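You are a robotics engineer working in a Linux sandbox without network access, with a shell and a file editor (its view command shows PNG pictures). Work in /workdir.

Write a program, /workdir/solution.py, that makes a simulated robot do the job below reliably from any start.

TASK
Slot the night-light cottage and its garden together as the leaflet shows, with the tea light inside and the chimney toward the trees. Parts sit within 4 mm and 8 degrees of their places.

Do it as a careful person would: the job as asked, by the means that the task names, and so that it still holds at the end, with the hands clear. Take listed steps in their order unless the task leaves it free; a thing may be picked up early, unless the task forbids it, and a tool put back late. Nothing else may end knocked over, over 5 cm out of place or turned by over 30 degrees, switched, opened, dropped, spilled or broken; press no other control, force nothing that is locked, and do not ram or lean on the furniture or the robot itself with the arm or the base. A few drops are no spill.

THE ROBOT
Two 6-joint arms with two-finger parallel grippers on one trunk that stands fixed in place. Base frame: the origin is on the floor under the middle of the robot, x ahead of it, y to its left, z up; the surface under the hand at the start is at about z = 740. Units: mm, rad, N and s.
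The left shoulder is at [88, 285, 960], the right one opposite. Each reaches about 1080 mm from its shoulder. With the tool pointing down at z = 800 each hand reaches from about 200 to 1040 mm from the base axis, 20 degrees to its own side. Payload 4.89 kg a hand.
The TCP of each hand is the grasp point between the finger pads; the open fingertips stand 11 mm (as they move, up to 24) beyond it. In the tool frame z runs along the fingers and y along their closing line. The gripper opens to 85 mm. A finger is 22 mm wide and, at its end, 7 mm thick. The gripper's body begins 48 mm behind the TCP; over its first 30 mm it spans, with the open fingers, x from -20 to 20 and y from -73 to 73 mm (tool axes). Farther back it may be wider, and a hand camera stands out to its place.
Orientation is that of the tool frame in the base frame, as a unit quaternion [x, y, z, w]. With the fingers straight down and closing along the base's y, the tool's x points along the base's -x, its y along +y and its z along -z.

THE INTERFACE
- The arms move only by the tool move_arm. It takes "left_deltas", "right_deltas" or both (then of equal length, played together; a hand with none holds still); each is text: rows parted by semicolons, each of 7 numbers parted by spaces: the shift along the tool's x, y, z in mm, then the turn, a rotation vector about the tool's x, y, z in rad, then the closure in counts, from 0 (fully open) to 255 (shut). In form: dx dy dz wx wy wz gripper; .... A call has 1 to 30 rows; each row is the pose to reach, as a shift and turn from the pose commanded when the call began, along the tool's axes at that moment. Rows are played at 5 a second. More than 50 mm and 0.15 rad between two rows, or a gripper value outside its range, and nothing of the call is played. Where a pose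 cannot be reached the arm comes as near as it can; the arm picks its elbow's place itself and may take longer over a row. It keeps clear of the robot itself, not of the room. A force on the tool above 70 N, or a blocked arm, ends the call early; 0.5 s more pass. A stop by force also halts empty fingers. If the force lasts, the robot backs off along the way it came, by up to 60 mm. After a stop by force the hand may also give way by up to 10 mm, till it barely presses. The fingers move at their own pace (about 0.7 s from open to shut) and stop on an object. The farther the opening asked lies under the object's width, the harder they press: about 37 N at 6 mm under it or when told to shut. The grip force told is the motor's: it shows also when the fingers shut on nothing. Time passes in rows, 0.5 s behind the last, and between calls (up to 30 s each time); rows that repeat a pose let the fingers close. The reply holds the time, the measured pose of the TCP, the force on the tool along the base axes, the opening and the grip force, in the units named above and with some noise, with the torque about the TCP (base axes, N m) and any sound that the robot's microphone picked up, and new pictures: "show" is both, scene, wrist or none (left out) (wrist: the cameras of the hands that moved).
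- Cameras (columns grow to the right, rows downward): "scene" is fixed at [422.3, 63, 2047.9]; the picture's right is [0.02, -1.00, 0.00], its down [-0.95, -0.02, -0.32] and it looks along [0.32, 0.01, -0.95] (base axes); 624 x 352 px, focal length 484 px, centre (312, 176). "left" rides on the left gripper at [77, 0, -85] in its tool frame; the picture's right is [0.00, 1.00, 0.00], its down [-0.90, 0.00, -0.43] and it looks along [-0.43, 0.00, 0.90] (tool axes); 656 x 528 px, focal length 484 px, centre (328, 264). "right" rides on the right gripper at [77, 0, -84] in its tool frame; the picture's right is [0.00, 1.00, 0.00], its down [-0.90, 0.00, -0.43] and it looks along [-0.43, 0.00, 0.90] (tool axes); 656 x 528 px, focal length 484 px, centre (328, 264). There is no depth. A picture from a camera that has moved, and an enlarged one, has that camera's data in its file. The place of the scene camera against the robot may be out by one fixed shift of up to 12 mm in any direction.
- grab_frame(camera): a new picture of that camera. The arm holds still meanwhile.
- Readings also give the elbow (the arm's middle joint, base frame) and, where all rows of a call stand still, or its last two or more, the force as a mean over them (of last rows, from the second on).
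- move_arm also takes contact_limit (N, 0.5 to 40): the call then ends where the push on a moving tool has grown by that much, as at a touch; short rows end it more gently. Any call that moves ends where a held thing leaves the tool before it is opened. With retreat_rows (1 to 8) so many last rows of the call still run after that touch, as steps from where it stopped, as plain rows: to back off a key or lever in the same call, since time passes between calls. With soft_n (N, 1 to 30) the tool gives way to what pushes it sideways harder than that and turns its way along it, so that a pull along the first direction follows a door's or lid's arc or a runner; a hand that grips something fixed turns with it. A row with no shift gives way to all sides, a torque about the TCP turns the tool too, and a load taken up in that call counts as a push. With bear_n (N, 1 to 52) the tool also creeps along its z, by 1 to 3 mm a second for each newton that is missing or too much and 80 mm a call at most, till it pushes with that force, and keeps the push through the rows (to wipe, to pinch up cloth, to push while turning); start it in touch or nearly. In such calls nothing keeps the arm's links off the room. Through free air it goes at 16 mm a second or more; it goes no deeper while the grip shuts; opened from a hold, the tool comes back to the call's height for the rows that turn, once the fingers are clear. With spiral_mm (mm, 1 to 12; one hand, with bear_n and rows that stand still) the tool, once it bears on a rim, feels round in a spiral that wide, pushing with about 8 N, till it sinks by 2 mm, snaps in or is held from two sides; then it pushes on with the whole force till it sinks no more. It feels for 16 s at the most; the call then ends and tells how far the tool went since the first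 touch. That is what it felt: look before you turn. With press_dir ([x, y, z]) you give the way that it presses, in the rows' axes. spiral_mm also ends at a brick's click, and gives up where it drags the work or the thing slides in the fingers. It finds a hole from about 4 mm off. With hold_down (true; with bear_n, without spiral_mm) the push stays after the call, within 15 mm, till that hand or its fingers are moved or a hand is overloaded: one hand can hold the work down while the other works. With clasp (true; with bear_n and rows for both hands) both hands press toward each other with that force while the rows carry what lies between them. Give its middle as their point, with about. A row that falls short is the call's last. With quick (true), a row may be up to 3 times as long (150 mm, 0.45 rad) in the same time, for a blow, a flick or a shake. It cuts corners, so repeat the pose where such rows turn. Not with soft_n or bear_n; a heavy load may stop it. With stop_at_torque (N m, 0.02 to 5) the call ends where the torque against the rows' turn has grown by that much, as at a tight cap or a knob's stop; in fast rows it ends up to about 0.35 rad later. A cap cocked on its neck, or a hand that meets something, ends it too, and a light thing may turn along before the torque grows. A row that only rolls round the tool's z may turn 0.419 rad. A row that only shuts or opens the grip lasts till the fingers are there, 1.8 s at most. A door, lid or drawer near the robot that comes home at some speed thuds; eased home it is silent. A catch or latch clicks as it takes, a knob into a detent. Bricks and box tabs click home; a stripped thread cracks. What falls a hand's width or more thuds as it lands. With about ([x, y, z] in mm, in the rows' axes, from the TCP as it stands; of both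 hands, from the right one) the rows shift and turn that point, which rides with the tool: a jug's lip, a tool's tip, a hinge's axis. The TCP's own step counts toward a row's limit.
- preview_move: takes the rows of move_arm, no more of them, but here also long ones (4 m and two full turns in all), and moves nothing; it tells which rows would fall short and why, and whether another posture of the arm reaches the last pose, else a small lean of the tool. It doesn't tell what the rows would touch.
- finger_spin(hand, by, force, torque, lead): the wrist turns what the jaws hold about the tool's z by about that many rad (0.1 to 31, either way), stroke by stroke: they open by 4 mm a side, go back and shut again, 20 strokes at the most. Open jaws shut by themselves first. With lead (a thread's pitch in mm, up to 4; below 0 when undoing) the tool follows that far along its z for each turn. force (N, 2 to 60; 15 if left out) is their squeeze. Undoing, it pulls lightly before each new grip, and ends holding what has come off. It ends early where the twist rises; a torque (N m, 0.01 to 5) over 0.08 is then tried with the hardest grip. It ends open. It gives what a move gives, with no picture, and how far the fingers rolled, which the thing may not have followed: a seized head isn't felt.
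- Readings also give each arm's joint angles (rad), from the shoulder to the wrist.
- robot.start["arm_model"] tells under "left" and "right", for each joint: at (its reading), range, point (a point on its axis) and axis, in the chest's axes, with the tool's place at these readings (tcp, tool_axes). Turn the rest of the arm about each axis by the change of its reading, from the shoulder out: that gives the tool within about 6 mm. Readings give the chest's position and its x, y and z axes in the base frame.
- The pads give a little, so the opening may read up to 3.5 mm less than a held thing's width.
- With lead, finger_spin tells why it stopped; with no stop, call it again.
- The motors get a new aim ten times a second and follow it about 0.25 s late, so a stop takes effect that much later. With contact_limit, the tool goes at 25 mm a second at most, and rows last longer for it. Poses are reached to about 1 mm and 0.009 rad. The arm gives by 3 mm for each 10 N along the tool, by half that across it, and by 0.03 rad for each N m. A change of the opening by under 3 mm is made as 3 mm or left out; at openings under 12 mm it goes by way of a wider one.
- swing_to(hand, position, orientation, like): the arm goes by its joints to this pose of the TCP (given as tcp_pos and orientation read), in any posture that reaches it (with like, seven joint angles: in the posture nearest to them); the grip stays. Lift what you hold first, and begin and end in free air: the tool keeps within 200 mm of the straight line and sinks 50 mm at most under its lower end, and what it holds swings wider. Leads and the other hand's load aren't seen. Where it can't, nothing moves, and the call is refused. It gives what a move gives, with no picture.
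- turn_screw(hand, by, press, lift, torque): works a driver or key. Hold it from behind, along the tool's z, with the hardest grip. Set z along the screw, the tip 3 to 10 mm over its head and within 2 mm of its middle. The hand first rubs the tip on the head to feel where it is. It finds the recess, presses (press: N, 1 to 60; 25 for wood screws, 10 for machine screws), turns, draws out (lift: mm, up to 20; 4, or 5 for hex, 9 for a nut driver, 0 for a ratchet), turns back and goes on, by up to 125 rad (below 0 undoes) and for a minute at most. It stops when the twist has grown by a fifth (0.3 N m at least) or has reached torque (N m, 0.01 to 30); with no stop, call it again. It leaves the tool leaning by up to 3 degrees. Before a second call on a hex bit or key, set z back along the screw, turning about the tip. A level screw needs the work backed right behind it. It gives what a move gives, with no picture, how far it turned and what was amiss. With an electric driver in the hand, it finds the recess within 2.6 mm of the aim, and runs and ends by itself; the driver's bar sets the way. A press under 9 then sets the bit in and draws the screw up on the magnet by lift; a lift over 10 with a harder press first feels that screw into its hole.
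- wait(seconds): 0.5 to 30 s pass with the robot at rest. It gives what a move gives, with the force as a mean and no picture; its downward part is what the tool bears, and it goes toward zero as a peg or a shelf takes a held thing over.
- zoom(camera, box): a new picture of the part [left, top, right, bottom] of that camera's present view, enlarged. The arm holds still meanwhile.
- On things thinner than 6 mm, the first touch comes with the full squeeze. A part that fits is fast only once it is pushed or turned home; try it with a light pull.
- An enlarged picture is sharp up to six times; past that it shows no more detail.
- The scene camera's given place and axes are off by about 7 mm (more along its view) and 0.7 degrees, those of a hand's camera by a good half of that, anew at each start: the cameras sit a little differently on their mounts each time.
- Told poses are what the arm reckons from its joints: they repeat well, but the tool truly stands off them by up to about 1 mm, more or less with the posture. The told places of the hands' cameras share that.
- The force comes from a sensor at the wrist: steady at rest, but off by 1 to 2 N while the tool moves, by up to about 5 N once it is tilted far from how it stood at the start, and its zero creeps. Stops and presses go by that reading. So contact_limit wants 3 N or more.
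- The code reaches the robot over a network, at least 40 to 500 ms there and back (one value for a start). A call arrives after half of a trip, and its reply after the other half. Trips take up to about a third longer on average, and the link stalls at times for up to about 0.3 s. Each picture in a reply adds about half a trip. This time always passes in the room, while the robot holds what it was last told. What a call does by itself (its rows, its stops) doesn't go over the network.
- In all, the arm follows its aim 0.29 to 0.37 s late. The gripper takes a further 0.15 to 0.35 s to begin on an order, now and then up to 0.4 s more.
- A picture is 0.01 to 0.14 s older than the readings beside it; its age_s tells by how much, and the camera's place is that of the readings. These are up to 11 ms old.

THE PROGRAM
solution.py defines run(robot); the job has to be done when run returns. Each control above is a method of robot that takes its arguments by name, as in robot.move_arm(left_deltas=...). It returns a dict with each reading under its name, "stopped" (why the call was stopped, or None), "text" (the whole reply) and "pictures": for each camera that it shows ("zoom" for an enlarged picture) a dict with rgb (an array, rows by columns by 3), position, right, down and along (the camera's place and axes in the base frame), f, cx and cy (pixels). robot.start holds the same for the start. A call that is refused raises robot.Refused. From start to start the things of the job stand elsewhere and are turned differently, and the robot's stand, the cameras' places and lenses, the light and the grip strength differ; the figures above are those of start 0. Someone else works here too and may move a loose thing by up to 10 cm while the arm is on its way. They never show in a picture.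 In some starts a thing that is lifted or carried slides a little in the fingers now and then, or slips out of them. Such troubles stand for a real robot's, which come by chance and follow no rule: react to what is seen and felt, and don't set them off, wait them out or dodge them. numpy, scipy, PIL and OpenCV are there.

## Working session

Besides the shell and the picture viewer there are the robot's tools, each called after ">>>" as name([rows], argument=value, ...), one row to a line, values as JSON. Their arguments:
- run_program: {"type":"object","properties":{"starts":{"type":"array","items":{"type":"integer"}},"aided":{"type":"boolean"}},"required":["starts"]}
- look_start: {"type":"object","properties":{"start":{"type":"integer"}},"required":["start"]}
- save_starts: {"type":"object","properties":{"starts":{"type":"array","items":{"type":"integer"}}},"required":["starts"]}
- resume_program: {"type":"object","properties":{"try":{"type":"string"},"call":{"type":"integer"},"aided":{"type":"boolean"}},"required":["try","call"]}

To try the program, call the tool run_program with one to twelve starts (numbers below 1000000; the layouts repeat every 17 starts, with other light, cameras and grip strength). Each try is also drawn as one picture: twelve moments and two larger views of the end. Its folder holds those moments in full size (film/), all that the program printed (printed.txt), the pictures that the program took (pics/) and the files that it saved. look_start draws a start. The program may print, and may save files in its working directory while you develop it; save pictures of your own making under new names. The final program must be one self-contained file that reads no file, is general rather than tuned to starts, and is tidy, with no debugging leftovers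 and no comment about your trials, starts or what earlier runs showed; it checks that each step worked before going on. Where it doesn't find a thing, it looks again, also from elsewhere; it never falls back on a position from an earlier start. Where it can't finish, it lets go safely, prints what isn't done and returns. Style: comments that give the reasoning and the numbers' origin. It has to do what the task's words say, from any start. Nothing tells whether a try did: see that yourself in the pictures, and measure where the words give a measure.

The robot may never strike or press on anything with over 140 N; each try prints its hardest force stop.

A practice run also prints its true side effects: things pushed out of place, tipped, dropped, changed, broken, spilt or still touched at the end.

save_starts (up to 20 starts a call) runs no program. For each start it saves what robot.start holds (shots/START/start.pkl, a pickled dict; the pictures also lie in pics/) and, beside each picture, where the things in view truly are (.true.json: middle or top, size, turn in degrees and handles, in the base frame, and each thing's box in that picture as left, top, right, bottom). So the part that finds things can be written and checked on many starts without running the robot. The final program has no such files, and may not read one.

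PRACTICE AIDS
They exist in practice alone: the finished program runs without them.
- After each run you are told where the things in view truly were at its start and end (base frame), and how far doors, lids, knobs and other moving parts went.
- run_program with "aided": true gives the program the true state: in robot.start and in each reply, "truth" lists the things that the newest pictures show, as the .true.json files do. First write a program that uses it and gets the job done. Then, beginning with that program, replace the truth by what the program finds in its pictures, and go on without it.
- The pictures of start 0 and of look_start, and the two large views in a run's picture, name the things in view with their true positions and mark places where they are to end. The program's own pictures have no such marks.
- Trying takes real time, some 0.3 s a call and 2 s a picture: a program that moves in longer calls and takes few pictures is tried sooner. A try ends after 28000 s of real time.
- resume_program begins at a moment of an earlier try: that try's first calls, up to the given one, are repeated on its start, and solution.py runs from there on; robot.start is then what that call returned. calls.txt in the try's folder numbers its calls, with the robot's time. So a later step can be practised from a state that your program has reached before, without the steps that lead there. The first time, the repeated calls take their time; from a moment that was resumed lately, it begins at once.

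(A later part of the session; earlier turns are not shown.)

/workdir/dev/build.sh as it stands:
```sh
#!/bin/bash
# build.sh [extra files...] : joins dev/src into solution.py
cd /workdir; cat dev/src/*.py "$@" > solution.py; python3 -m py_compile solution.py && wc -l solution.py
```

View /workdir/runs/014_start17/film.png

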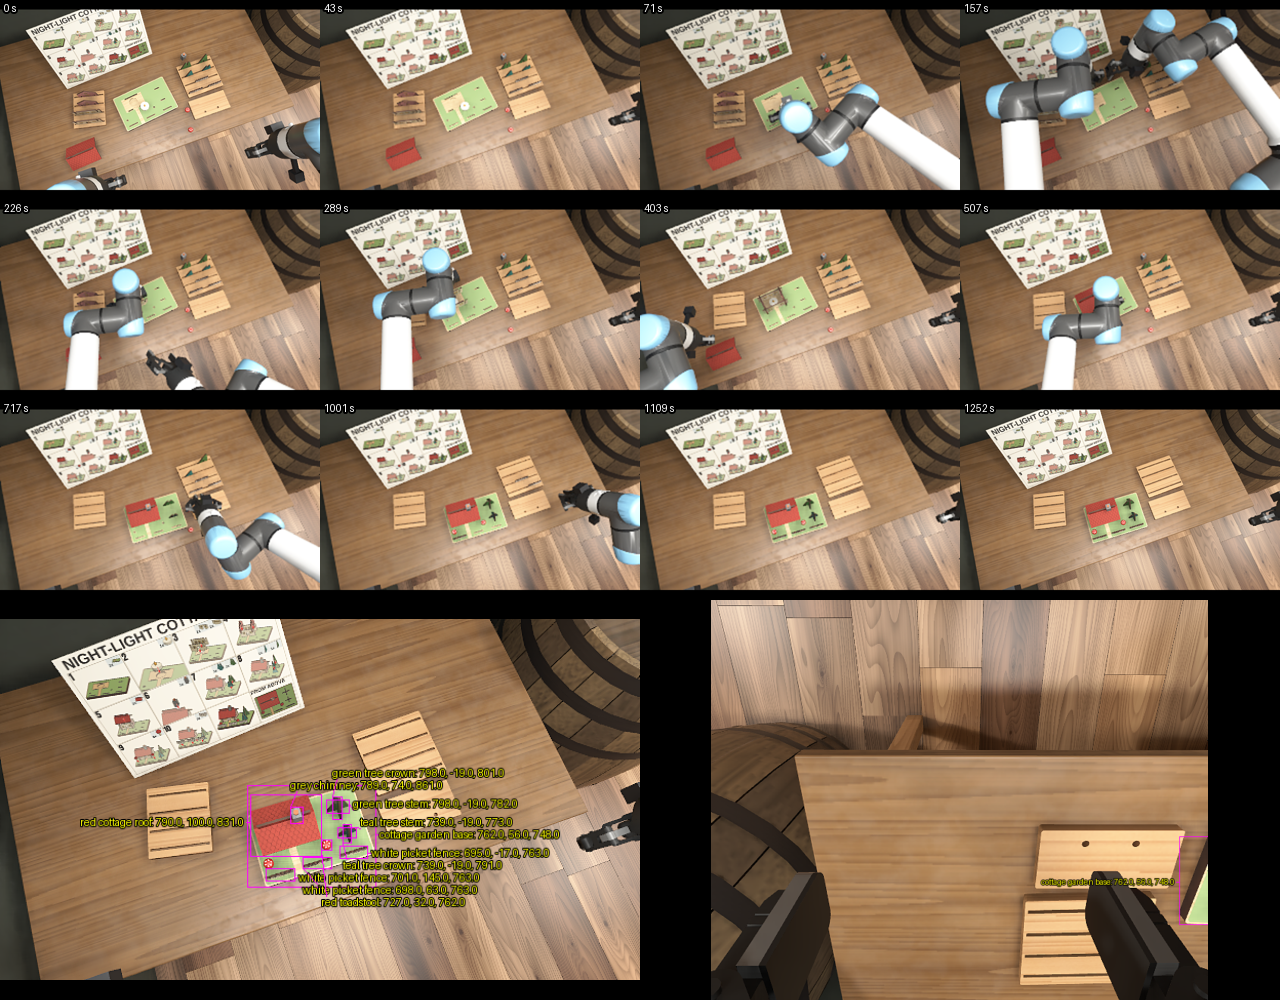

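```bash
cd /workdir; grep -v " moved \| closed " runs/014_start17/log.txt | sed 's/  */ /g; s/\[ /[/g' | cut -c1-135
```

```text
 58 #25 cal left True 0.87/3529
 83 #33 cal right True 0.88/3079
 83 #33 bearings [array([3.2, -1.6, 9.5, -0.2, -0.5, -0.1]), array([0.4, -0.7, -1.5, 0.4, 0.3, 0.2])] [('base', 'r', 835, 75), ('leafle
 83 #33 ===== tea light
 136 #40 take tea light resting [821. 83.1 773. ] tilt 0 left cost 6 tool tilt 0 w 38
 165 #52 gauge 0.57/138 slid [1. -0.8 -3.1 0. 2. -0.7]
 170 #55 gauge 0.72/301 0.94/1980 slid [-1.1 -0.1 2.2 -0.3 -0.1 0.6]
 176 #59 touch [0.5 0.4 0.7 -0.1 0.2 -0.1] [0.2, 0.4, 1.1] the force on the tool changed by as much as w depth 6.0
 179 #63 seat tea light True [0.7 0.1 -0.1 0.4 0.6 -0.1] 0.94/2572
 179 #63 ===== door wall
 191 #67 take door wall slotted [832.1 329.6 777.7] tilt 0 left cost 7 tool tilt 0 w 5.0
 219 #78 gauge 0.87/1058 slid [-0.5 -0.1 -0.9 -0.1 0.1 -0. ]
 222 #81 gauge 0.86/1033 0.95/3977 slid [-0.4 0. 0.7 -0.2 0. 0. ]
 228 #85 touch [-0.1 -0. -0.1 0.1 -0. -0.3] [0.0, 0.1, 0.6] the force on the tool changed by as much as w depth 10.5
 231 #89 seat door wall True [0. -0.1 0. -0. -0. -0.4] 0.96/4066
 231 #89 ===== window wall
 244 #93 take window wall slotted [870.8 321.1 777.5] tilt 0 left cost 12 tool tilt 0 w 5.0
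 272 #105 gauge 0.88/1021 slid [-0.3 -0.2 -0.6 -0.1 -0.1 0.1]
 275 #108 gauge 0.94/913 0.91/1959 slid [-0.3 0.4 0.5 -0.1 -0.1 -0. ]
 280 #112 touch [0.1 0.1 -0.1 0.1 0.3 0.1] [0.1, 0.2, 1.0] the force on the tool changed by as much as w depth 10.5
 284 #116 seat window wall True [0.4 -0.1 -0. -0.2 -0.1 0. ] 0.92/2435
 284 #116 ===== outer gable
 296 #120 take gable slotted [909.8 312. 785.8] tilt 0 left cost 4 tool tilt 0 w 5.0
 321 #131 gauge 0.91/731 slid [-0.8 -1. 1.6 0. -0. 0.4]
 324 #134 gauge 0.96/707 0.92/1584 0.88/792 0.90/1076 slid [0. 0.1 -1.2 -0. 0.1 -0.3]
 332 #138 touch [0.2 -0.2 -0.2 -0. -0. 0.2] [0.1, 0.0, 1.3] the force on the tool changed by as much as depth 56
 336 #142 seat outer gable True [0.5 -0.4 0.1 -0.2 -0. 0. ] 0.90/1806
 336 #142 ===== inner gable
 348 #146 take gable slotted [948.6 303.6 786. ] tilt 0 left cost 6 tool tilt 0 w 5.0
 374 #157 gauge 0.83/679 slid [-1.3 -0.7 -0.2 -0.1 -0.1 0.1]
 377 #160 gauge 0.96/688 0.88/2401 0.85/853 0.87/861 slid [0. -0.1 -0. -0.1 0.1 -0.2]
 385 #164 touch [-0.2 -0.6 0.4 -0.3 0.2 0.1] [-0.7, 0.7, 1.5] the force on the tool changed by as much as depth 56
 388 #168 seat inner gable True [0. -0.5 0.1 -0.1 -0.1 0. ] 0.91/2710
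 388 #168 ===== roof
 414 #176 take roof resting [716.2 389.6 770.5] tilt 0 left cost 7 tool tilt 0 w 5.0
 448 #189 gauge 0.86/1242 slid [-1.1 0.3 -0.4 -0.2 -0. 0.1]
 451 #192 gauge 0.87/1252 0.93/2721 0.83/118 0.67/133 slid [-0.3 -0.1 -0.4 -0. 0. 0. ]
 457 #196 touch [0.4 0. -0.5 -0.1 -0.1 -0. ] [-0.3, 0.4, 1.1] the force on the tool changed by as much as w depth 13
 461 #200 seat roof True [0.6 0.2 0. 0. 0. -0.1] 0.92/3132
 461 #200 ===== chimney
 480 #205 DRAG base [-80. -10. 0.]
 521 #216 TROUBLE in travel the left hand was held up on its way 0.97/1744 0.86/120 0.00/0 0.81/92 | None [0.0, 85.1]
 548 #223 take chimney resting [988.5 -160.4 762. ] tilt 0 right cost 35 tool tilt 14 w 20
 583 #235 find base True resting [-0.8 -10.1 0. ] tilt 0
 590 #239 gauge 0.92/368 slid [1.1 -0.6 0.2 -0.2 0. -0.7]
 593 #242 gauge 0.97/380 0.88/1313 0.93/864 slid [-0. 0.3 -0. 0.2 -0. 0.6]
 599 #246 touch [-0.1 0.5 -0.3 0.2 0.1 -0.1] [0.3, 0.5, 1.5] the force on the tool changed by as much as depth 21.3
 603 #250 seat chimney True [0.3 0.5 -0.4 0.1 -0.1 -0.1] 0.90/1383
 603 #250 ===== teal stem
 614 #254 take teal stem slotted [896.5 -237.8 771.7] tilt 0 right cost 76 tool tilt 45 w 5.0
 639 #265 gauge 0.81/264 slid [-0.7 -0.2 -0.4 0.3 0.3 -0.5]
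 643 #268 gauge 0.90/231 0.92/2430 slid [-0.1 0. 0.3 0. 0.2 -0.1]
 648 #272 touch [0.5 0.1 -0. 0. -0. 0.4] [1.3, 1.8, 1.5] the force on the tool changed by as much as depth 10.5
 651 #276 seat teal stem True [0.3 0.2 0. 0.2 -0.2 0.6] 0.91/2747
 651 #276 ===== green stem
 666 #280 take green stem slotted [934.4 -152.6 780.5] tilt 0 right cost 33 tool tilt 15 w 5.0
 694 #292 gauge 0.89/377 slid [-0.9 -0.9 -0.7 -0.2 -0.2 1.3]
 697 #295 gauge 0.96/349 0.93/1527 slid [0.2 0.8 0.1 0.1 -0.1 -1.4]
 703 #299 touch [-0.5 0.3 -0.1 0.2 0.1 0.1] [-0.3, 0.3, 0.0] the force on the tool changed by as much as depth 10.5
 706 #303 seat green stem True [-0.1 0.1 -0.1 -0.1 -0.1 -0. ] 0.93/1577
 706 #303 ===== teal crown
 719 #307 take teal crown slotted [894.8 -153.3 779.4] tilt 0 right cost 15 tool tilt 0 w 5.0
 746 #318 gauge 0.98/325 slid [0.1 -0.3 -0.7 0.1 0.1 0.4]
 749 #321 gauge 0.96/346 0.84/2132 0.95/307 slid [-0.2 0.4 0.4 -0.2 0. -0.6]
 756 #325 touch [-0.2 0. 0.1 0.1 0. -0. ] [0.6, 0.2, 0.2] : the force on the tool changed by as much as depth 44.0
 760 #329 seat teal crown True [-0.2 -0.1 0.2 -0. -0. 1.3] 0.88/2195
 760 #329 ===== green crown
 772 #333 take green crown slotted [937.1 -236.9 789.4] tilt 0 right cost 19 tool tilt 0 w 5.0
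 800 #345 gauge 0.96/451 slid [-0.3 -0.1 -0.1 0. -0.4 -0.1]
 803 #348 gauge 0.97/422 0.96/912 0.95/390 slid [0.2 -0.1 0.2 -0.2 -0.1 -0.3]
 812 #352 touch [1. 0.6 0.1 0. -0.3 -0.1] [-0.1, 0.2, 0.7] : the force on the tool changed by as much as depth 62.0
 815 #356 seat green crown True [0.4 0.5 -0. -0.2 0.1 0.2] 0.97/1274
 815 #356 ===== toadstool 1
 836 #363 take toadstool resting [660.3 -67.8 757.1] tilt 0 left cost 36 tool tilt 15 w 22
 869 #375 gauge 0.87/136 slid [-1.1 -1.8 0.3 -3.3 1.6 0.1]
 874 #378 gauge 0.76/141 0.91/1579 slid [-0.2 -0. 0.7 0.9 0.4 1.2]
 880 #382 touch [-0.4 0.3 -0.3 -0.2 0. 0.3] [-0.1, 0.7, 2.2] the force on the tool changed by as much as w depth 10.5
 883 #386 seat toadstool 1 True [-1.4 1.3 -0.4 3.3 2.8 0.3] 0.92/1821
 883 #386 ===== toadstool 2
 898 #391 take toadstool resting [744.6 -85.6 757.1] tilt 0 right cost 35 tool tilt 0 w 22
 928 #403 gauge 0.83/156 slid [0.7 -0. -0.2 0.1 -0.1 -0.6]
 931 #406 gauge 0.73/136 0.86/1997 slid [-0.2 0.1 0.3 0.3 -0.2 -0.3]
 937 #410 touch [-0.5 0.7 -0.6 0. 0.1 -0.1] [0.1, -0.1, 0.7] the force on the tool changed by as much as depth 10.5
 940 #414 seat toadstool 2 True [1.3 0.2 -0.4 0.1 -3.7 -0.1] 0.85/2267
 940 #414 ===== fence 1
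 953 #418 take fence slotted [814.7 -152.4 762.6] tilt 0 right cost 46 tool tilt 0 w 5.0
 978 #429 gauge 0.93/517 slid [0.5 0.6 -0.5 0. -0.3 -2.2]
 982 #432 gauge 0.85/471 0.93/1785 slid [-0.6 -0.6 0.5 -0.2 -0.2 1.8]
 987 #436 touch [-0.2 0.2 0.1 -0.1 -0.2 0. ] [0.8, 0.3, 0.7] the force on the tool changed by as much as depth 10.5
 991 #440 seat fence 1 True [-0.2 0.1 -0.1 0.2 -0.1 0.2] 0.93/1733
 991 #440 ===== fence 2
1003 #444 take fence slotted [817.4 -242.8 762.5] tilt 0 right cost 37 tool tilt 0 w 5.0
1028 #455 gauge 0.95/454 slid [0.2 -0.1 -0.2 -0.1 0.3 -0.1]
1031 #458 gauge 0.92/541 0.94/1770 slid [-0.3 -0.7 0.5 -0.2 0.3 0.4]
1037 #462 touch [-0.4 0.2 0. -0.2 -0.1 0. ] [0.1, -0.2, 0.7] the force on the tool changed by as much as depth 10.5
1041 #466 seat fence 2 True [-0.5 0.4 -0.2 0.2 -0. -0.2] 0.93/1790
1041 #466 ===== fence 3
1054 #470 take fence slotted [855.4 -196.6 762.7] tilt 0 right cost 37 tool tilt 15 w 5.0
1077 #479 TROUBLE in travel the left hand was held up on its way 0.91/216 | None [85.1, 4.8]
1082 #483 gauge 0.89/518 slid [-0. -0.2 -0.2 -0.4 -0.1 -0.2]
1086 #486 gauge 0.91/538 0.95/1251 slid [-0.1 0. -0.3 0.2 0.1 -0.1]
1091 #490 touch [-0.4 -0.4 -0.1 0. 0. -0. ] [0.2, 0.1, 0.8] the force on the tool changed by as much as depth 10.5
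1095 #494 seat fence 3 True [-0.4 0. -0.1 0.2 -0.1 0. ] 0.96/1325
1095 #494 INSPECT
1145 #509 seat door wall True [0.3 0.2 0.2 0.2 -0. -0.1] 0.78/297 
1145 #509 seat inner gable True [0.3 -0.7 0.5 -0.3 -0.4 -0.4] 0.80/395 
1145 #509 seat roof True [0.2 0.3 -0. 0. 0. -0.1] 0.92/3102
1145 #509 seat chimney True [0.3 0.5 -0.3 0.1 0.1 -0. ] 0.93/781 
1145 #509 seat teal stem True [0.3 -0. 0.1 0. -0.2 0.8] 0.91/462 
1145 #509 seat green stem True [-0.4 0.3 0. 0.1 -0.1 -0.1] 0.93/705 
1145 #509 seat teal crown True [-0.4 -0.1 0.1 -0.1 0. 1. ] 0.95/701 
1145 #509 seat green crown True [0.4 0.6 0.1 -0. 0. 0.1] 0.95/910 
1145 #509 seat toadstool 1 False [-3.1 1.9 0.5 5.1 6.5 0.3] 0.88/196 
1145 #509 seat toadstool 2 True [-0. 0.2 0.1 -0.3 -0.3 -0. ] 0.92/215 
1145 #509 seat fence 1 True [-0.3 0.3 -0.2 0.5 0. 0.3] 0.72/1233
1145 #509 seat fence 2 True [-0.5 0.3 -0.2 0.2 0. -0.2] 0.70/1271
1145 #509 seat fence 3 True [-0.4 -0.2 -0.2 -0. -0. 0.1] 0.77/1255
1145 #509 ===== toadstool 1
1166 #514 seat toadstool 1 False [2.3 1.7 0.3 4. -6.7 -0.4] 0.45/240
1166 #514 take toadstool leaning [729.7 159.6 762.7] tilt 7 left cost 35 tool tilt 20 w 22
1192 #525 gauge 0.89/139 slid [2.1 -0.1 -0.3 1.9 -4. -0.4]
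1196 #528 gauge 0.82/113 0.89/1221 slid [-0.3 0.2 0.2 0.3 0.4 0.1]
1201 #532 touch [0.1 0.4 -0.4 -0. -0.2 -0.1] [-0.4, 0.7, 3.9] the force on the tool changed by as much as w depth 10.5
1205 #536 seat toadstool 1 True [-1.8 0.6 -0.4 1.4 4.2 -0.1] 0.90/1414
1205 #536 INSPECT
1239 #547 seat door wall True [0.3 0. -0.3 -0.2 -0. -0.2] 0.65/394 
1239 #547 seat window wall True [0.2 0.1 0.1 0.1 -0. -0.2] 0.82/281 
1239 #547 seat inner gable True [0.3 -0.5 0. -0.5 0. -0. ] 0.80/346 
1239 #547 seat roof True [0.1 0.3 -0.1 0. 0. -0.1] 0.89/3116
1239 #547 seat chimney True [0.3 0.6 -0.4 0. -0. -0.1] 0.95/834 
1239 #547 seat teal stem True [0.2 -0. 0. -0.1 0.1 0.8] 0.88/413 
1239 #547 seat green stem True [-0.4 0.3 0. 0.1 -0. -0.1] 0.86/524 
1239 #547 seat teal crown True [-0.3 -0.1 -0. 0. 0. 1.3] 0.91/698 
1239 #547 seat green crown True [0.5 0.6 -0. -0. 0. 0.3] 0.91/899 
1239 #547 seat toadstool 2 True [0. 0.4 -0.2 0.4 -1.1 -0. ] 0.89/239 
1239 #547 seat fence 1 True [-0.2 0.1 -0.2 0.3 -0.1 0.3] 0.77/1325
1239 #547 seat fence 2 True [-0.4 0.3 -0.1 0.2 -0. -0.2] 0.71/1315
1239 #547 seat fence 3 True [-0.4 -0.1 -0.2 0.2 0. 0.1] 0.76/1078
1239 #547 seat toadstool 1 True [-0.9 2.1 0.4 5.3 2.2 -0.2] 0.88/201 
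1252 #548 END wall 993 cpu 134
```

```bash
cd /workdir; ls; ls dev dev/src runs; wc -l dev/src/*.py; wc runs/014_start22/log.txt
```

```text
__pycache__
dev
pics
runs
shots
solution.py
start0
dev:
a.png
b.png
build.sh
c.png
cal0.pkl
cal1.pkl
colours.npy
dv.py
fix5.pkl
found_17.pkl
found_18.pkl
found_19.pkl
found_21.pkl
found_22.pkl
found_23.pkl
found_24.pkl
found_25.pkl
found_t3.pkl
lib0.py
m0.png
m1.png
m2.png
mm.py
mock.py
mont.py
o1.txt
o2.txt
p_door.png
p_fence.png
p_gable.png
p_gcrown.png
p_roof.png
p_tcrown.png
p_toad.png
p_tstem.png
reach.py
rect.py
src
t1.py
t10.py
t11.py
t12.py
t13.py
t2.py
t3.py
t4.py
t5.py
t6.py
t7.py
t8.py
t9.py
world1.pkl
x_collect.py
x_log.py

dev/src:
a_head.py
b_shapes.py
c_vision.py
d_search.py
e_scene.py
f_arms.py
g_grips.py
h_mover.py
i_hands.py
j_job.py

runs:
002_start1
003_start0
004_start0
005_start5
006_start5
007_start5
008_start5
009_start5
011_start3
011_start8
012_start3
013_start17
013_start18
013_start19
013_start21
013_start22
013_start23
013_start24
013_start25
014_start17
014_start22
    93 dev/src/a_head.py
   348 dev/src/b_shapes.py
   269 dev/src/c_vision.py
   133 dev/src/d_search.py
   135 dev/src/e_scene.py
   191 dev/src/f_arms.py
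   208 dev/src/g_grips.py
   220 dev/src/h_mover.py
   196 dev/src/i_hands.py
   237 dev/src/j_job.py
  2030 total
  184  2497 13268 runs/014_start22/log.txt
```

```bash
cd /workdir; cat dev/src/f_arms.py dev/src/h_mover.py
```

```text
# ---------------------------------------------------------------- the arms

# Read off the arm model: both long links, the wrist's steps aside and ahead, and wrist to TCP.
UPPER_ARM, FOREARM, SIDE_STEP, WRIST_STEP, TOOL_LENGTH = 425.0, 392.0, 134.0, 100.0, 242.0
ROLL_LIMIT = 170.0                       # the last joint turns 175 degrees either way
LINK_RADIUS = 52.0
_PITCH = np.radians(25.5)                # each hand camera leans this far toward the fingers
CAMERA = tool_pose((77, 0, -85), (-np.sin(_PITCH), 0, np.cos(_PITCH)), -X)
OPENINGS, COUNTS = (0, 4.8, 11.2, 21.3, 35.3, 52.4, 85.1), (255, 240, 220, 190, 150, 100, 0)


class Arm:
    """What an arm can reach in the posture that it starts in: elbow up, wrist ahead."""

    def __init__(self, start, hand):
        chest = pose(start['chest position'], np.transpose(start['chest axes']))
        self.shoulder = apply(chest, start['arm_model'][hand]['point'][0])
        self.side = np.sign(self.shoulder[1])
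        self.rest = tool_pose((560, 370 * self.side, 1040), -Z, Y)

    def wrist(self, p, along):
        """The arm's plane (outward and across), the wrist's middle axis, and the forearm's end in that plane."""
        centre = p - TOOL_LENGTH * along - self.shoulder
        swing = math.atan2(centre[1], centre[0]) + self.side * math.asin(SIDE_STEP / max(math.hypot(*centre[:2]), 200))
        out = np.array([math.cos(swing), math.sin(swing), 0])
        axis = (along @ out) * Z - along[2] * out
        axis /= max(math.hypot(*axis), 1e-9)
        end = centre - WRIST_STEP * axis
        return out, np.array([-out[1], out[0], 0]), axis, np.array([end @ out, end[2]])

    def roll(self, T):
        axis = self.wrist(T[:3, 3], T[:3, 2])[2]
        return math.degrees(math.atan2(T[:3, 1] @ axis, -T[:3, 0] @ axis))

    def rolled(self, p, along, roll):
        return tool_pose(p, along, np.cross(self.wrist(p, along)[2], along)) @ turn(Z, roll)

    def stretch(self, p, along):
        """How much farther (mm) the arm could stretch."""
        return UPPER_ARM + FOREARM - norm(self.wrist(p, along)[3])

    def spare(self, T):
        """How far the pose is inside the arm's range; below zero it is out of reach."""
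        out, across, axis, end = self.wrist(T[:3, 3], T[:3, 2])
        length = norm(end)
        # The wrist locks when the tool lies across the arm's plane, and folds up when it points back.
        awkward = abs(T[:3, 2] @ across) > 0.88 or axis[2] < -0.8 or axis @ out < -0.1 or end[0] < 150 or length < 260
        return -100 if awkward or abs(self.roll(T)) > ROLL_LIMIT else UPPER_ARM + FOREARM - length

    def links(self, T):
        """Points along the middle of the arm's links, from the upper arm to the wrist."""
        out, across, axis, end = self.wrist(T[:3, 3], T[:3, 2])
        length = min(norm(end), UPPER_ARM + FOREARM)
        rise = np.arctan2(end[1], end[0]) + np.arccos(np.clip(
            (UPPER_ARM ** 2 + length ** 2 - FOREARM ** 2) / (2 * UPPER_ARM * length), -1, 1))
        inward, centre = -self.side * SIDE_STEP * across, T[:3, 3] - TOOL_LENGTH * T[:3, 2]
        elbow = self.shoulder + UPPER_ARM * (np.cos(rise) * out + np.sin(rise) * Z)
        knuckle = centre - WRIST_STEP * axis
        joints = np.array([self.shoulder + inward, elbow + inward, elbow, knuckle - inward, knuckle, centre])
        return np.vstack([np.linspace(a, b, n) for a, b, n in zip(joints, joints[1:], (8, 3, 9, 3, 3))])

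    def bulk(self, T):
        """The links and the gripper with its camera, as points at most LINK_RADIUS inside the skin."""
        hand = [(0, 0, -190), (0, 0, -140), (55, 0, -100), (0, 30, -80), (0, -30, -80), (0, 15, -25), (0, -15, -25)]
        return np.vstack([self.links(T), apply(T, hand)])

    def sweep(self, A, B, level):
        """The poses of the three legs from A to B: up to a height, across, and down."""
        a, b, rolls = A[:3, 3], B[:3, 3], (self.roll(A), self.roll(B))

        def stage(share, z):
            p, along = np.r_[(a + (b - a) * share)[:2], z], unit(A[:3, 2] * (1 - share) + B[:3, 2] * share)
            for _ in range(40):          # where the arm would fall short, the tool leans outward
                if self.stretch(p, along) > 0:
                    break
                along = unit(along + 0.015 * unit(p - self.shoulder))
            return self.rolled(p, along, rolls[0] * (1 - share) + rolls[1] * share)
        steps = int(max(norm((b - a)[:2]) / 20, abs(rolls[1] - rolls[0]) / 6, angle(A[:3, 2], B[:3, 2]) / 4)) + 2
        up, down = [np.linspace(low, level, int((level - low) / 15) + 2) for low in (a[2], b[2])]
        return ([stage(0, z) for z in up[1:]], [stage(share, level) for share in np.linspace(0, 1, steps)[1:]],
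                [stage(1, z) for z in down[-2:0:-1]] + [B])


class Room:
    """How much room there is among some points, and over the table unless that is left out. More than 30 mm reads 30."""

    def __init__(self, clouds, floor=TABLE):
        self.points, self.floor = np.vstack(list(clouds) + [np.full((1, 3), 1e5)]), floor
        self.points = self.points[self.points[:, 2] > floor + 2]
        self.tree = cKDTree(self.points)

    def gripper(self, T, opening, enough=30.0):
        """The room of the pads, and that of the rest of the gripper."""
        frames, halves = gripper_boxes(round(opening))
        frames, spans = T @ frames, norm(halves, axis=1)
        gaps = np.minimum(frames[:, 2, 3] - np.sum(np.abs(frames[:, 2, :3]) * halves, axis=1) - self.floor, enough)
        for k, near in enumerate(self.tree.query_ball_point(frames[:, :3, 3], spans + enough, return_sorted=False)):
            if near:
                outside = np.abs((self.points[near] - frames[k, :3, 3]) @ frames[k, :3, :3]) - halves[k]
                gaps[k] = min(gaps[k], np.min(norm(np.maximum(outside, 0), axis=1) + np.minimum(outside.max(1), 0)))
        return gaps[:2].min(), gaps[2:].min()

    def balls(self, centres, radius=0.0):
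        nearest = self.tree.query(centres, distance_upper_bound=radius + 30)[0].min()
        return min(nearest - radius, centres[:, 2].min() - self.floor - radius, 30.0)


class Rig:
    """The robot's controls in terms of poses."""

    def __init__(self, robot):
        self.robot, self.now = robot, robot.start
        self.arms = {hand: Arm(robot.start, hand) for hand in HANDS}
        self.aims = {hand: self.tool(hand) for hand in HANDS}        # rows count from the commanded pose
        self.counts = {hand: 0 for hand in HANDS}
        self.fixes = {hand: np.eye(4) for hand in HANDS}             # how each camera truly sits on its mount
        self.casts = {hand: np.zeros(3) for hand in HANDS}           # and how it tints colours
        self.slack = 5.0                                             # how far off that may still be, in mm

    def tool(self, hand):
        return pose(self.now[hand + '_tcp_pos'], Rotation.from_quat(self.now[hand + '_orientation']).as_matrix())

    def opening(self, hand):
        return max(self.now[hand + '_opening'], 0.0)

    def play(self, hand, poses, **options):
        """Plays poses as rows; returns why the robot stopped early, or None."""
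        for first in range(0, len(poses), 30):
            part = poses[first:first + 30]
            rows = [' '.join('%.4f' % v for v in untwist(inv(self.aims[hand]) @ T)) + ' %d' % self.counts[hand] for T in part]
            self.now = self.robot.move_arm(**{hand + '_deltas': ';'.join(rows)}, **options)
            self.aims[hand] = self.tool(hand) if self.now['stopped'] or 'bear_n' in options else part[-1]
            if self.now['stopped']:
                return self.now['stopped']
        return None

    def follow(self, hand, *legs, pace=45.0, **options):
        """Moves through the poses of each leg at 'pace' mm a row at most, starting and ending each gently."""
        rows = [self.aims[hand]]
        for leg in legs:
            poses, done = [rows[-1]] + list(leg), 0.0
            # A turn counts as 5.7 mm a degree, which keeps the fastest row under the limit of 0.15 rad.
            marks = np.cumsum([0] + [max(mm, 5.7 * degrees, 1e-6) for mm, degrees in map(gap, poses, poses[1:])])
            while done < marks[-1]:
                done = min(done + min(pace, 8 + done, 6 + (marks[-1] - done) / 2), marks[-1])
                k = min(np.searchsorted(marks, done), len(marks) - 1)
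                rows.append(between(poses[k - 1], poses[k], (done - marks[k - 1]) / (marks[k] - marks[k - 1])))
        return self.play(hand, rows[1:] + rows[-1:], **options)

    def steer(self, hand, T, **options):
        """A short straight move that also takes up what the tool stands off its aim.

        Only half of that is taken up: the joints move in steps, so part of it is new at every pose.
        """
        self.aims[hand] = between(self.aims[hand], self.tool(hand), 0.5)
        return self.follow(hand, [T], pace=12, **options)

    def open_to(self, hand, opening):
        counts = int(round(np.interp(opening, OPENINGS, COUNTS)))
        if counts != self.counts[hand]:
            self.counts[hand] = counts
            self.play(hand, [self.aims[hand]] * 4)

    def view(self, hand, around=None, radius=0):
        """A picture from a hand's camera; enlarged to a ball around a point, if one is given."""
        box = None
        if around is not None:
            lens = self.robot.start['pictures'][hand]
            size, p = np.array(lens['rgb'].shape[1::-1]), apply(inv(self.tool(hand) @ CAMERA @ self.fixes[hand]), around)
            half = size / 2 * np.clip(2 * radius * lens['f'] / max(p[2], 50) / size[1], 1 / 5, 1)
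            middle = np.clip(p[:2] / max(p[2], 50) * lens['f'] + (lens['cx'], lens['cy']), half, size - half)
            box = [int(v) for v in np.r_[middle - half, middle + half]] if half[0] < 0.4 * size[0] else None
        reply = self.robot.zoom(camera=hand, box=box) if box else self.robot.grab_frame(camera=hand)
        view = View(reply['pictures']['zoom' if box else hand], self.fixes[hand], self.casts[hand], self.slack)
        view.hand, view.tool = hand, pose(self.now[hand + '_tcp_pos'], view.told[:3, :3] @ CAMERA[:3, :3].T)
        view.hands = [Thing('hand', view.tool, gripper_shape(round(self.opening(hand), 1), True)),
                      Thing('hand', self.tool(OTHER[hand]), gripper_shape(round(self.opening(OTHER[hand]), 1), False))]
        return view


def bearing(azimuth, elevation):
    a, e = np.radians([azimuth, elevation])
    return np.array([np.cos(a) * np.cos(e), np.sin(a) * np.cos(e), np.sin(e)])


def camera_pose(target, distance, azimuth, elevation, twirl=0):
    """The tool pose whose camera sees the target from that direction, 6 degrees off the picture's middle and clear of the fingers."""
    away = bearing(azimuth, elevation)
    return tool_pose(target + distance * away, -away, bearing(azimuth, elevation + 90)) @ turn(Z, twirl) @ turn(X, -6) @ inv(CAMERA)



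# ---------------------------------------------------------------- moving about and looking

# Where each hand looks (x, and y on its own side) and from which azimuth and elevation, to see the whole table.
STATIONS = ((720, 330, 180, 74), (950, 290, 125, 65), (940, 50, 170, 60), (720, 70, 180, 74))
ROOMY = 22.0         # the room kept on the way: things are known to a few mm, and the arm trails its aim


def exposure(points, others, away):
    """How many 5 mm cells of the points an eye far off in that direction sees among the other points."""
    local = np.vstack([points, others]) @ tool_pose(0, away, Z + 0.01 * Y)[:3, :3]
    order = np.argsort(-local[:, 2])
    foremost = np.unique(np.round(local[order, :2] / 5) @ (1, 1000), return_index=True)[1]
    return np.sum(order[foremost] < len(points))


class Mover(Rig):
    """Moves the hands, and what they hold, clear of the scene, and keeps the scene up to date."""

    def __init__(self, robot):
        super().__init__(robot)
        self.scene, self.rng = Scene(), np.random.default_rng(0)
        self.loads = {}                  # for each hand that holds something: the part and the grip

    def free_hands(self, near):
        return sorted((hand for hand in HANDS if hand not in self.loads), key=lambda hand: norm(near - self.arms[hand].shoulder))

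    def holds(self, hand, width):
        """Whether the fingers stand on something that wide; the pads give by up to 3.5 mm."""
        return -4 < self.opening(hand) - width < 3

    def play(self, hand, poses, **options):
        stopped = super().play(hand, poses, **options)
        for holder, (part, grip) in list(self.loads.items()):
            part.T = self.tool(holder) @ inv(grip.G)
            if not self.holds(holder, grip.width):
                del self.loads[holder]
                part.state = 'lost'
                raise Trouble('the %s slipped out of the fingers' % part.kind)
        return stopped

    def hand_cloud(self, hand, T=None):
        return apply(self.tool(hand) if T is None else T, gripper_cloud(round(self.opening(hand))))

    def clearance(self, hand, T, room):
        """The least room that the hand, its arm and its load have at T."""
        gaps = [*room.gripper(T, self.opening(hand)), room.balls(self.arms[hand].links(T)[-12:], LINK_RADIUS),
                between_arms(self.arms, {hand: T, OTHER[hand]: self.tool(OTHER[hand])})]
        if hand in self.loads:
            part, grip = self.loads[hand]
            gaps.append(room.balls(apply(T @ inv(grip.G), part.shape.cloud[::3])))
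        return min(gaps)

    def route(self, hand, goal, lowest=0.0):
        """The lowest clear way to the goal that crosses at 'lowest' or above, as its three legs; None if there is none."""
        start, load = self.aims[hand], self.loads.get(hand, ())[:1]
        room = Room(self.scene.clouds(*load) + [self.hand_cloud(OTHER[hand])])
        if norm((goal - start)[:2, 3]) > 30:
            # Crossing 70 mm over the table clears loose things, wherever someone has put them.
            below = max([fingertip(0)] + [start[2, 3] - part.cloud[:, 2].min() for part in load])
            lowest = max(lowest, TABLE + 70 + below)
        ends = [(T, min(self.clearance(hand, T, room) - 1.5, 2)) for T in (start, goal)]

        def clear(T):
            # Straight over either end there need be no more room than that end has itself.
            needed = min(least + 0.5 * norm((T - end)[:2, 3]) + max(gap(T, end)[1] - 8, 0) for end, least in ends)
            return self.clearance(hand, T, room) >= min(needed, ROOMY)
        for level in max(start[2, 3], goal[2, 3], lowest) + np.arange(0, 250, 20):
            legs = self.arms[hand].sweep(start, goal, level)
            if all(clear(T) for T in legs[1] + legs[0] + legs[2]):
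                return legs
        return None

    def travel(self, hand, goal, stay_at=0.0):
        """Takes a hand to a pose, or only to the spot above it at the height 'stay_at' or more."""
        legs = self.route(hand, goal, stay_at)
        if legs is None and OTHER[hand] not in self.loads and self.park(OTHER[hand]):
            legs = self.route(hand, goal, stay_at)
        if legs is None:
            raise Trouble('the %s hand has no clear way' % hand)
        legs = legs[:2] if stay_at else legs
        if self.follow(hand, *legs) or gap(self.tool(hand), legs[-1][-1])[0] > 10:
            self.aims[hand] = self.tool(hand)
            raise Trouble('the %s hand was held up on its way' % hand)

    def park(self, hand):
        """Takes a hand out of the way; False if it is there already, or can't go."""
        rest = self.arms[hand].rest
        legs = gap(self.tool(hand), rest)[0] > 20 and self.route(hand, rest)
        return bool(legs) and not self.follow(hand, *legs)

    def aim(self, hands, target, worth, beside=None):
        """Turns one hand's camera on the target from the direction that is worth most, clear of the other hand's poses."""
        room = Room(self.scene.clouds(), TABLE + 90)
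        # A little chance in the ranking makes a second look come from elsewhere.
        directions = sorted(itertools.product(range(0, 360, 15), (30, 42, 55, 70)),
                            key=lambda d: -worth(bearing(*d)) * self.rng.uniform(0.9, 1))
        for (azimuth, elevation), distance, twirl, hand in itertools.product(directions, (310, 390), (0, 45, -45), hands):
            T, arm, other = camera_pose(target, distance, azimuth, elevation, twirl), self.arms[hand], OTHER[hand]
            others = beside or [self.tool(other) if other in self.loads else self.arms[other].rest]
            if (arm.spare(T) > 5 and T[0, 3] > 450 and abs(T[1, 3]) < 600 and T[2, 2] < -0.6
                    and min(*room.gripper(T, 85), room.balls(arm.links(T)[-12:], LINK_RADIUS)) >= 30
                    and all(between_arms(self.arms, {hand: T, other: tool}) > 45 for tool in others)):
                if other not in self.loads and not beside:
                    self.park(other)
                if self.route(hand, T):
                    self.travel(hand, T)
                    self.open_to(hand, 85)
                    return hand
        raise Trouble('there is no place to look from')

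    def look(self, points, count, radius, subjects=()):
        """Pictures of the points from 'count' sides, each taking in that radius round them."""
        target, views = points.mean(0), []
        hiding = np.vstack(self.scene.clouds(*subjects) + [self.hand_cloud(hand) for hand in self.loads] + [Z])
        hiding = hiding[norm(hiding - target, axis=1) < 230]
        seen = functools.lru_cache(None)(lambda *away: exposure(points, hiding, np.array(away)))
        for _ in range(count):
            hand = self.aim(self.free_hands(target), target, lambda away: seen(*away) * np.prod(
                [min(angle(away, view.T[:3, 3] - target) / 50, 1) for view in views]))
            views.append(self.view(hand, target, radius))
        return views

    def survey(self, swing=0):
        """Pictures of the whole table; 'swing' turns their directions, for a second look."""
        views = []
        for hand in self.free_hands(Y):
            side = self.arms[hand].side
            if OTHER[hand] not in self.loads:
                self.park(OTHER[hand])
            for x, y, azimuth, elevation in STATIONS:
                T = camera_pose(np.array([x, y * side, TABLE]), 460, (azimuth + swing) * side, elevation)
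                with contextlib.suppress(Trouble):
                    self.travel(hand, T)
                    self.open_to(hand, 85)
                    views.append(self.view(hand))
        return views

    def calibrate(self, hand, surveyed):
        """Finds how a camera sits and tints, from pictures of the base from several sides; False if they disagree."""
        base, side, views = self.scene.base, self.arms[hand].side, []
        for wish in (bearing(180, 50), bearing(90 * side, 50), bearing(-120 * side, 70)):
            self.aim([hand], base.middle, lambda away: 1 / (10 + angle(away, wish)))
            views.append(self.view(hand))
        own, start, results = views + [view for view in surveyed if view.hand == hand], base.T, []
        # The error along the view is the largest and the hardest to see, so three guesses of it are tried.
        for forward in (-7, 0, 7):
            base.T = start
            for view in own:
                view.T, view.slack = view.told @ shift(z=forward), 0
            freedoms = [Freedom([(view, view.T) for view in own], (5, 5, 8), 0.7), sliding([base], 8, 2)]
            share = fit(own, [base], [base], freedoms, (10, 6, 4, 2, 1, 0.8))[0][0]
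            results.append((share, inv(own[0].told) @ own[0].T, base.T))
        _, self.fixes[hand], base.T = max(results, key=lambda result: result[0])
        lawn = []
        for view in own:
            view.T, view.slack = view.told @ self.fixes[hand], 0.7
            drawing = Drawing(view, [base])
            lawn.append(view.logs[drawing.materials[drawing.code] == MATERIAL['lawn']] @ TO_TONE)
        self.casts[hand] = np.median(np.vstack(lawn), axis=0) - TONES['lawn'][1]
        for view in own:
            view.cast = self.casts[hand]
        scores = [fit([view], [base], [base], [], (1.5,))[0] for view in own]
        return all(share > 0.45 for share, length in scores if length > 500)

    def get_bearings(self):
        """Calibrates both cameras and finds everything."""
        scene = self.scene
        for swing in (0, 25, -20, 0):
            views = self.survey(swing)
            if scene.find(scene.base, views):
                scene.find(scene.leaflet, views)
                if all(self.calibrate(hand, views) for hand in HANDS):
                    break
        else:
            raise Trouble('the base was not found')
        self.slack = 0.7                 # the arms' own error
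        missing = [thing for thing in scene.things[1:] if thing.state != 'slotted' and not scene.find(thing, views)]
        if missing:
            views = self.survey(25)
            for thing in missing:
                scene.find(thing, views)

    def hunt(self, thing):
        """Looks for a thing round where it last was, then all over the table from one side and another."""
        scene, thing.state = self.scene, 'lost'
        spot = np.r_[thing.middle[:2], TABLE + BASE_TOP]
        if within_arms(spot):
            patch = spot + [(x, y, 4) for x in range(-90, 91, 5) for y in range(-90, 91, 5)]
            views = self.look(patch, 3, 200)
            scene.refresh(views)
            if scene.find(thing, views, spot, 250):
                return
        for swing in (0, 25):
            views = self.survey(swing)
            scene.refresh(views)
            if scene.find(thing, views):
                return
        raise Trouble('the %s was not found' % thing.kind)

    def review(self, thing):
        """Looks closely at a thing, and at what is round it, until its pose is sure. Returns the last views."""
        scene = self.scene
        for _ in range(4):
            board = thing.on if thing.state == 'slotted' else None
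            if thing not in scene.known():
                self.hunt(board or thing)
            spot, loose = thing.middle, board is None and thing.kind not in FIXTURES
            views = self.look(thing.cloud, 1 + loose, thing.shape.radius + 70, [thing])
            gone = scene.refresh(views)
            if scene.find(thing, views, thing.middle, 60) if loose else scene.confirm(thing, views):
                for other in gone:
                    with contextlib.suppress(Trouble):
                        self.hunt(other)
                if norm(thing.middle - spot) < 25:
                    return views
            else:
                (board if board and not scene.confirm(board, views) else thing).state = 'lost'
        raise Trouble('the %s could not be made out' % thing.kind)
```

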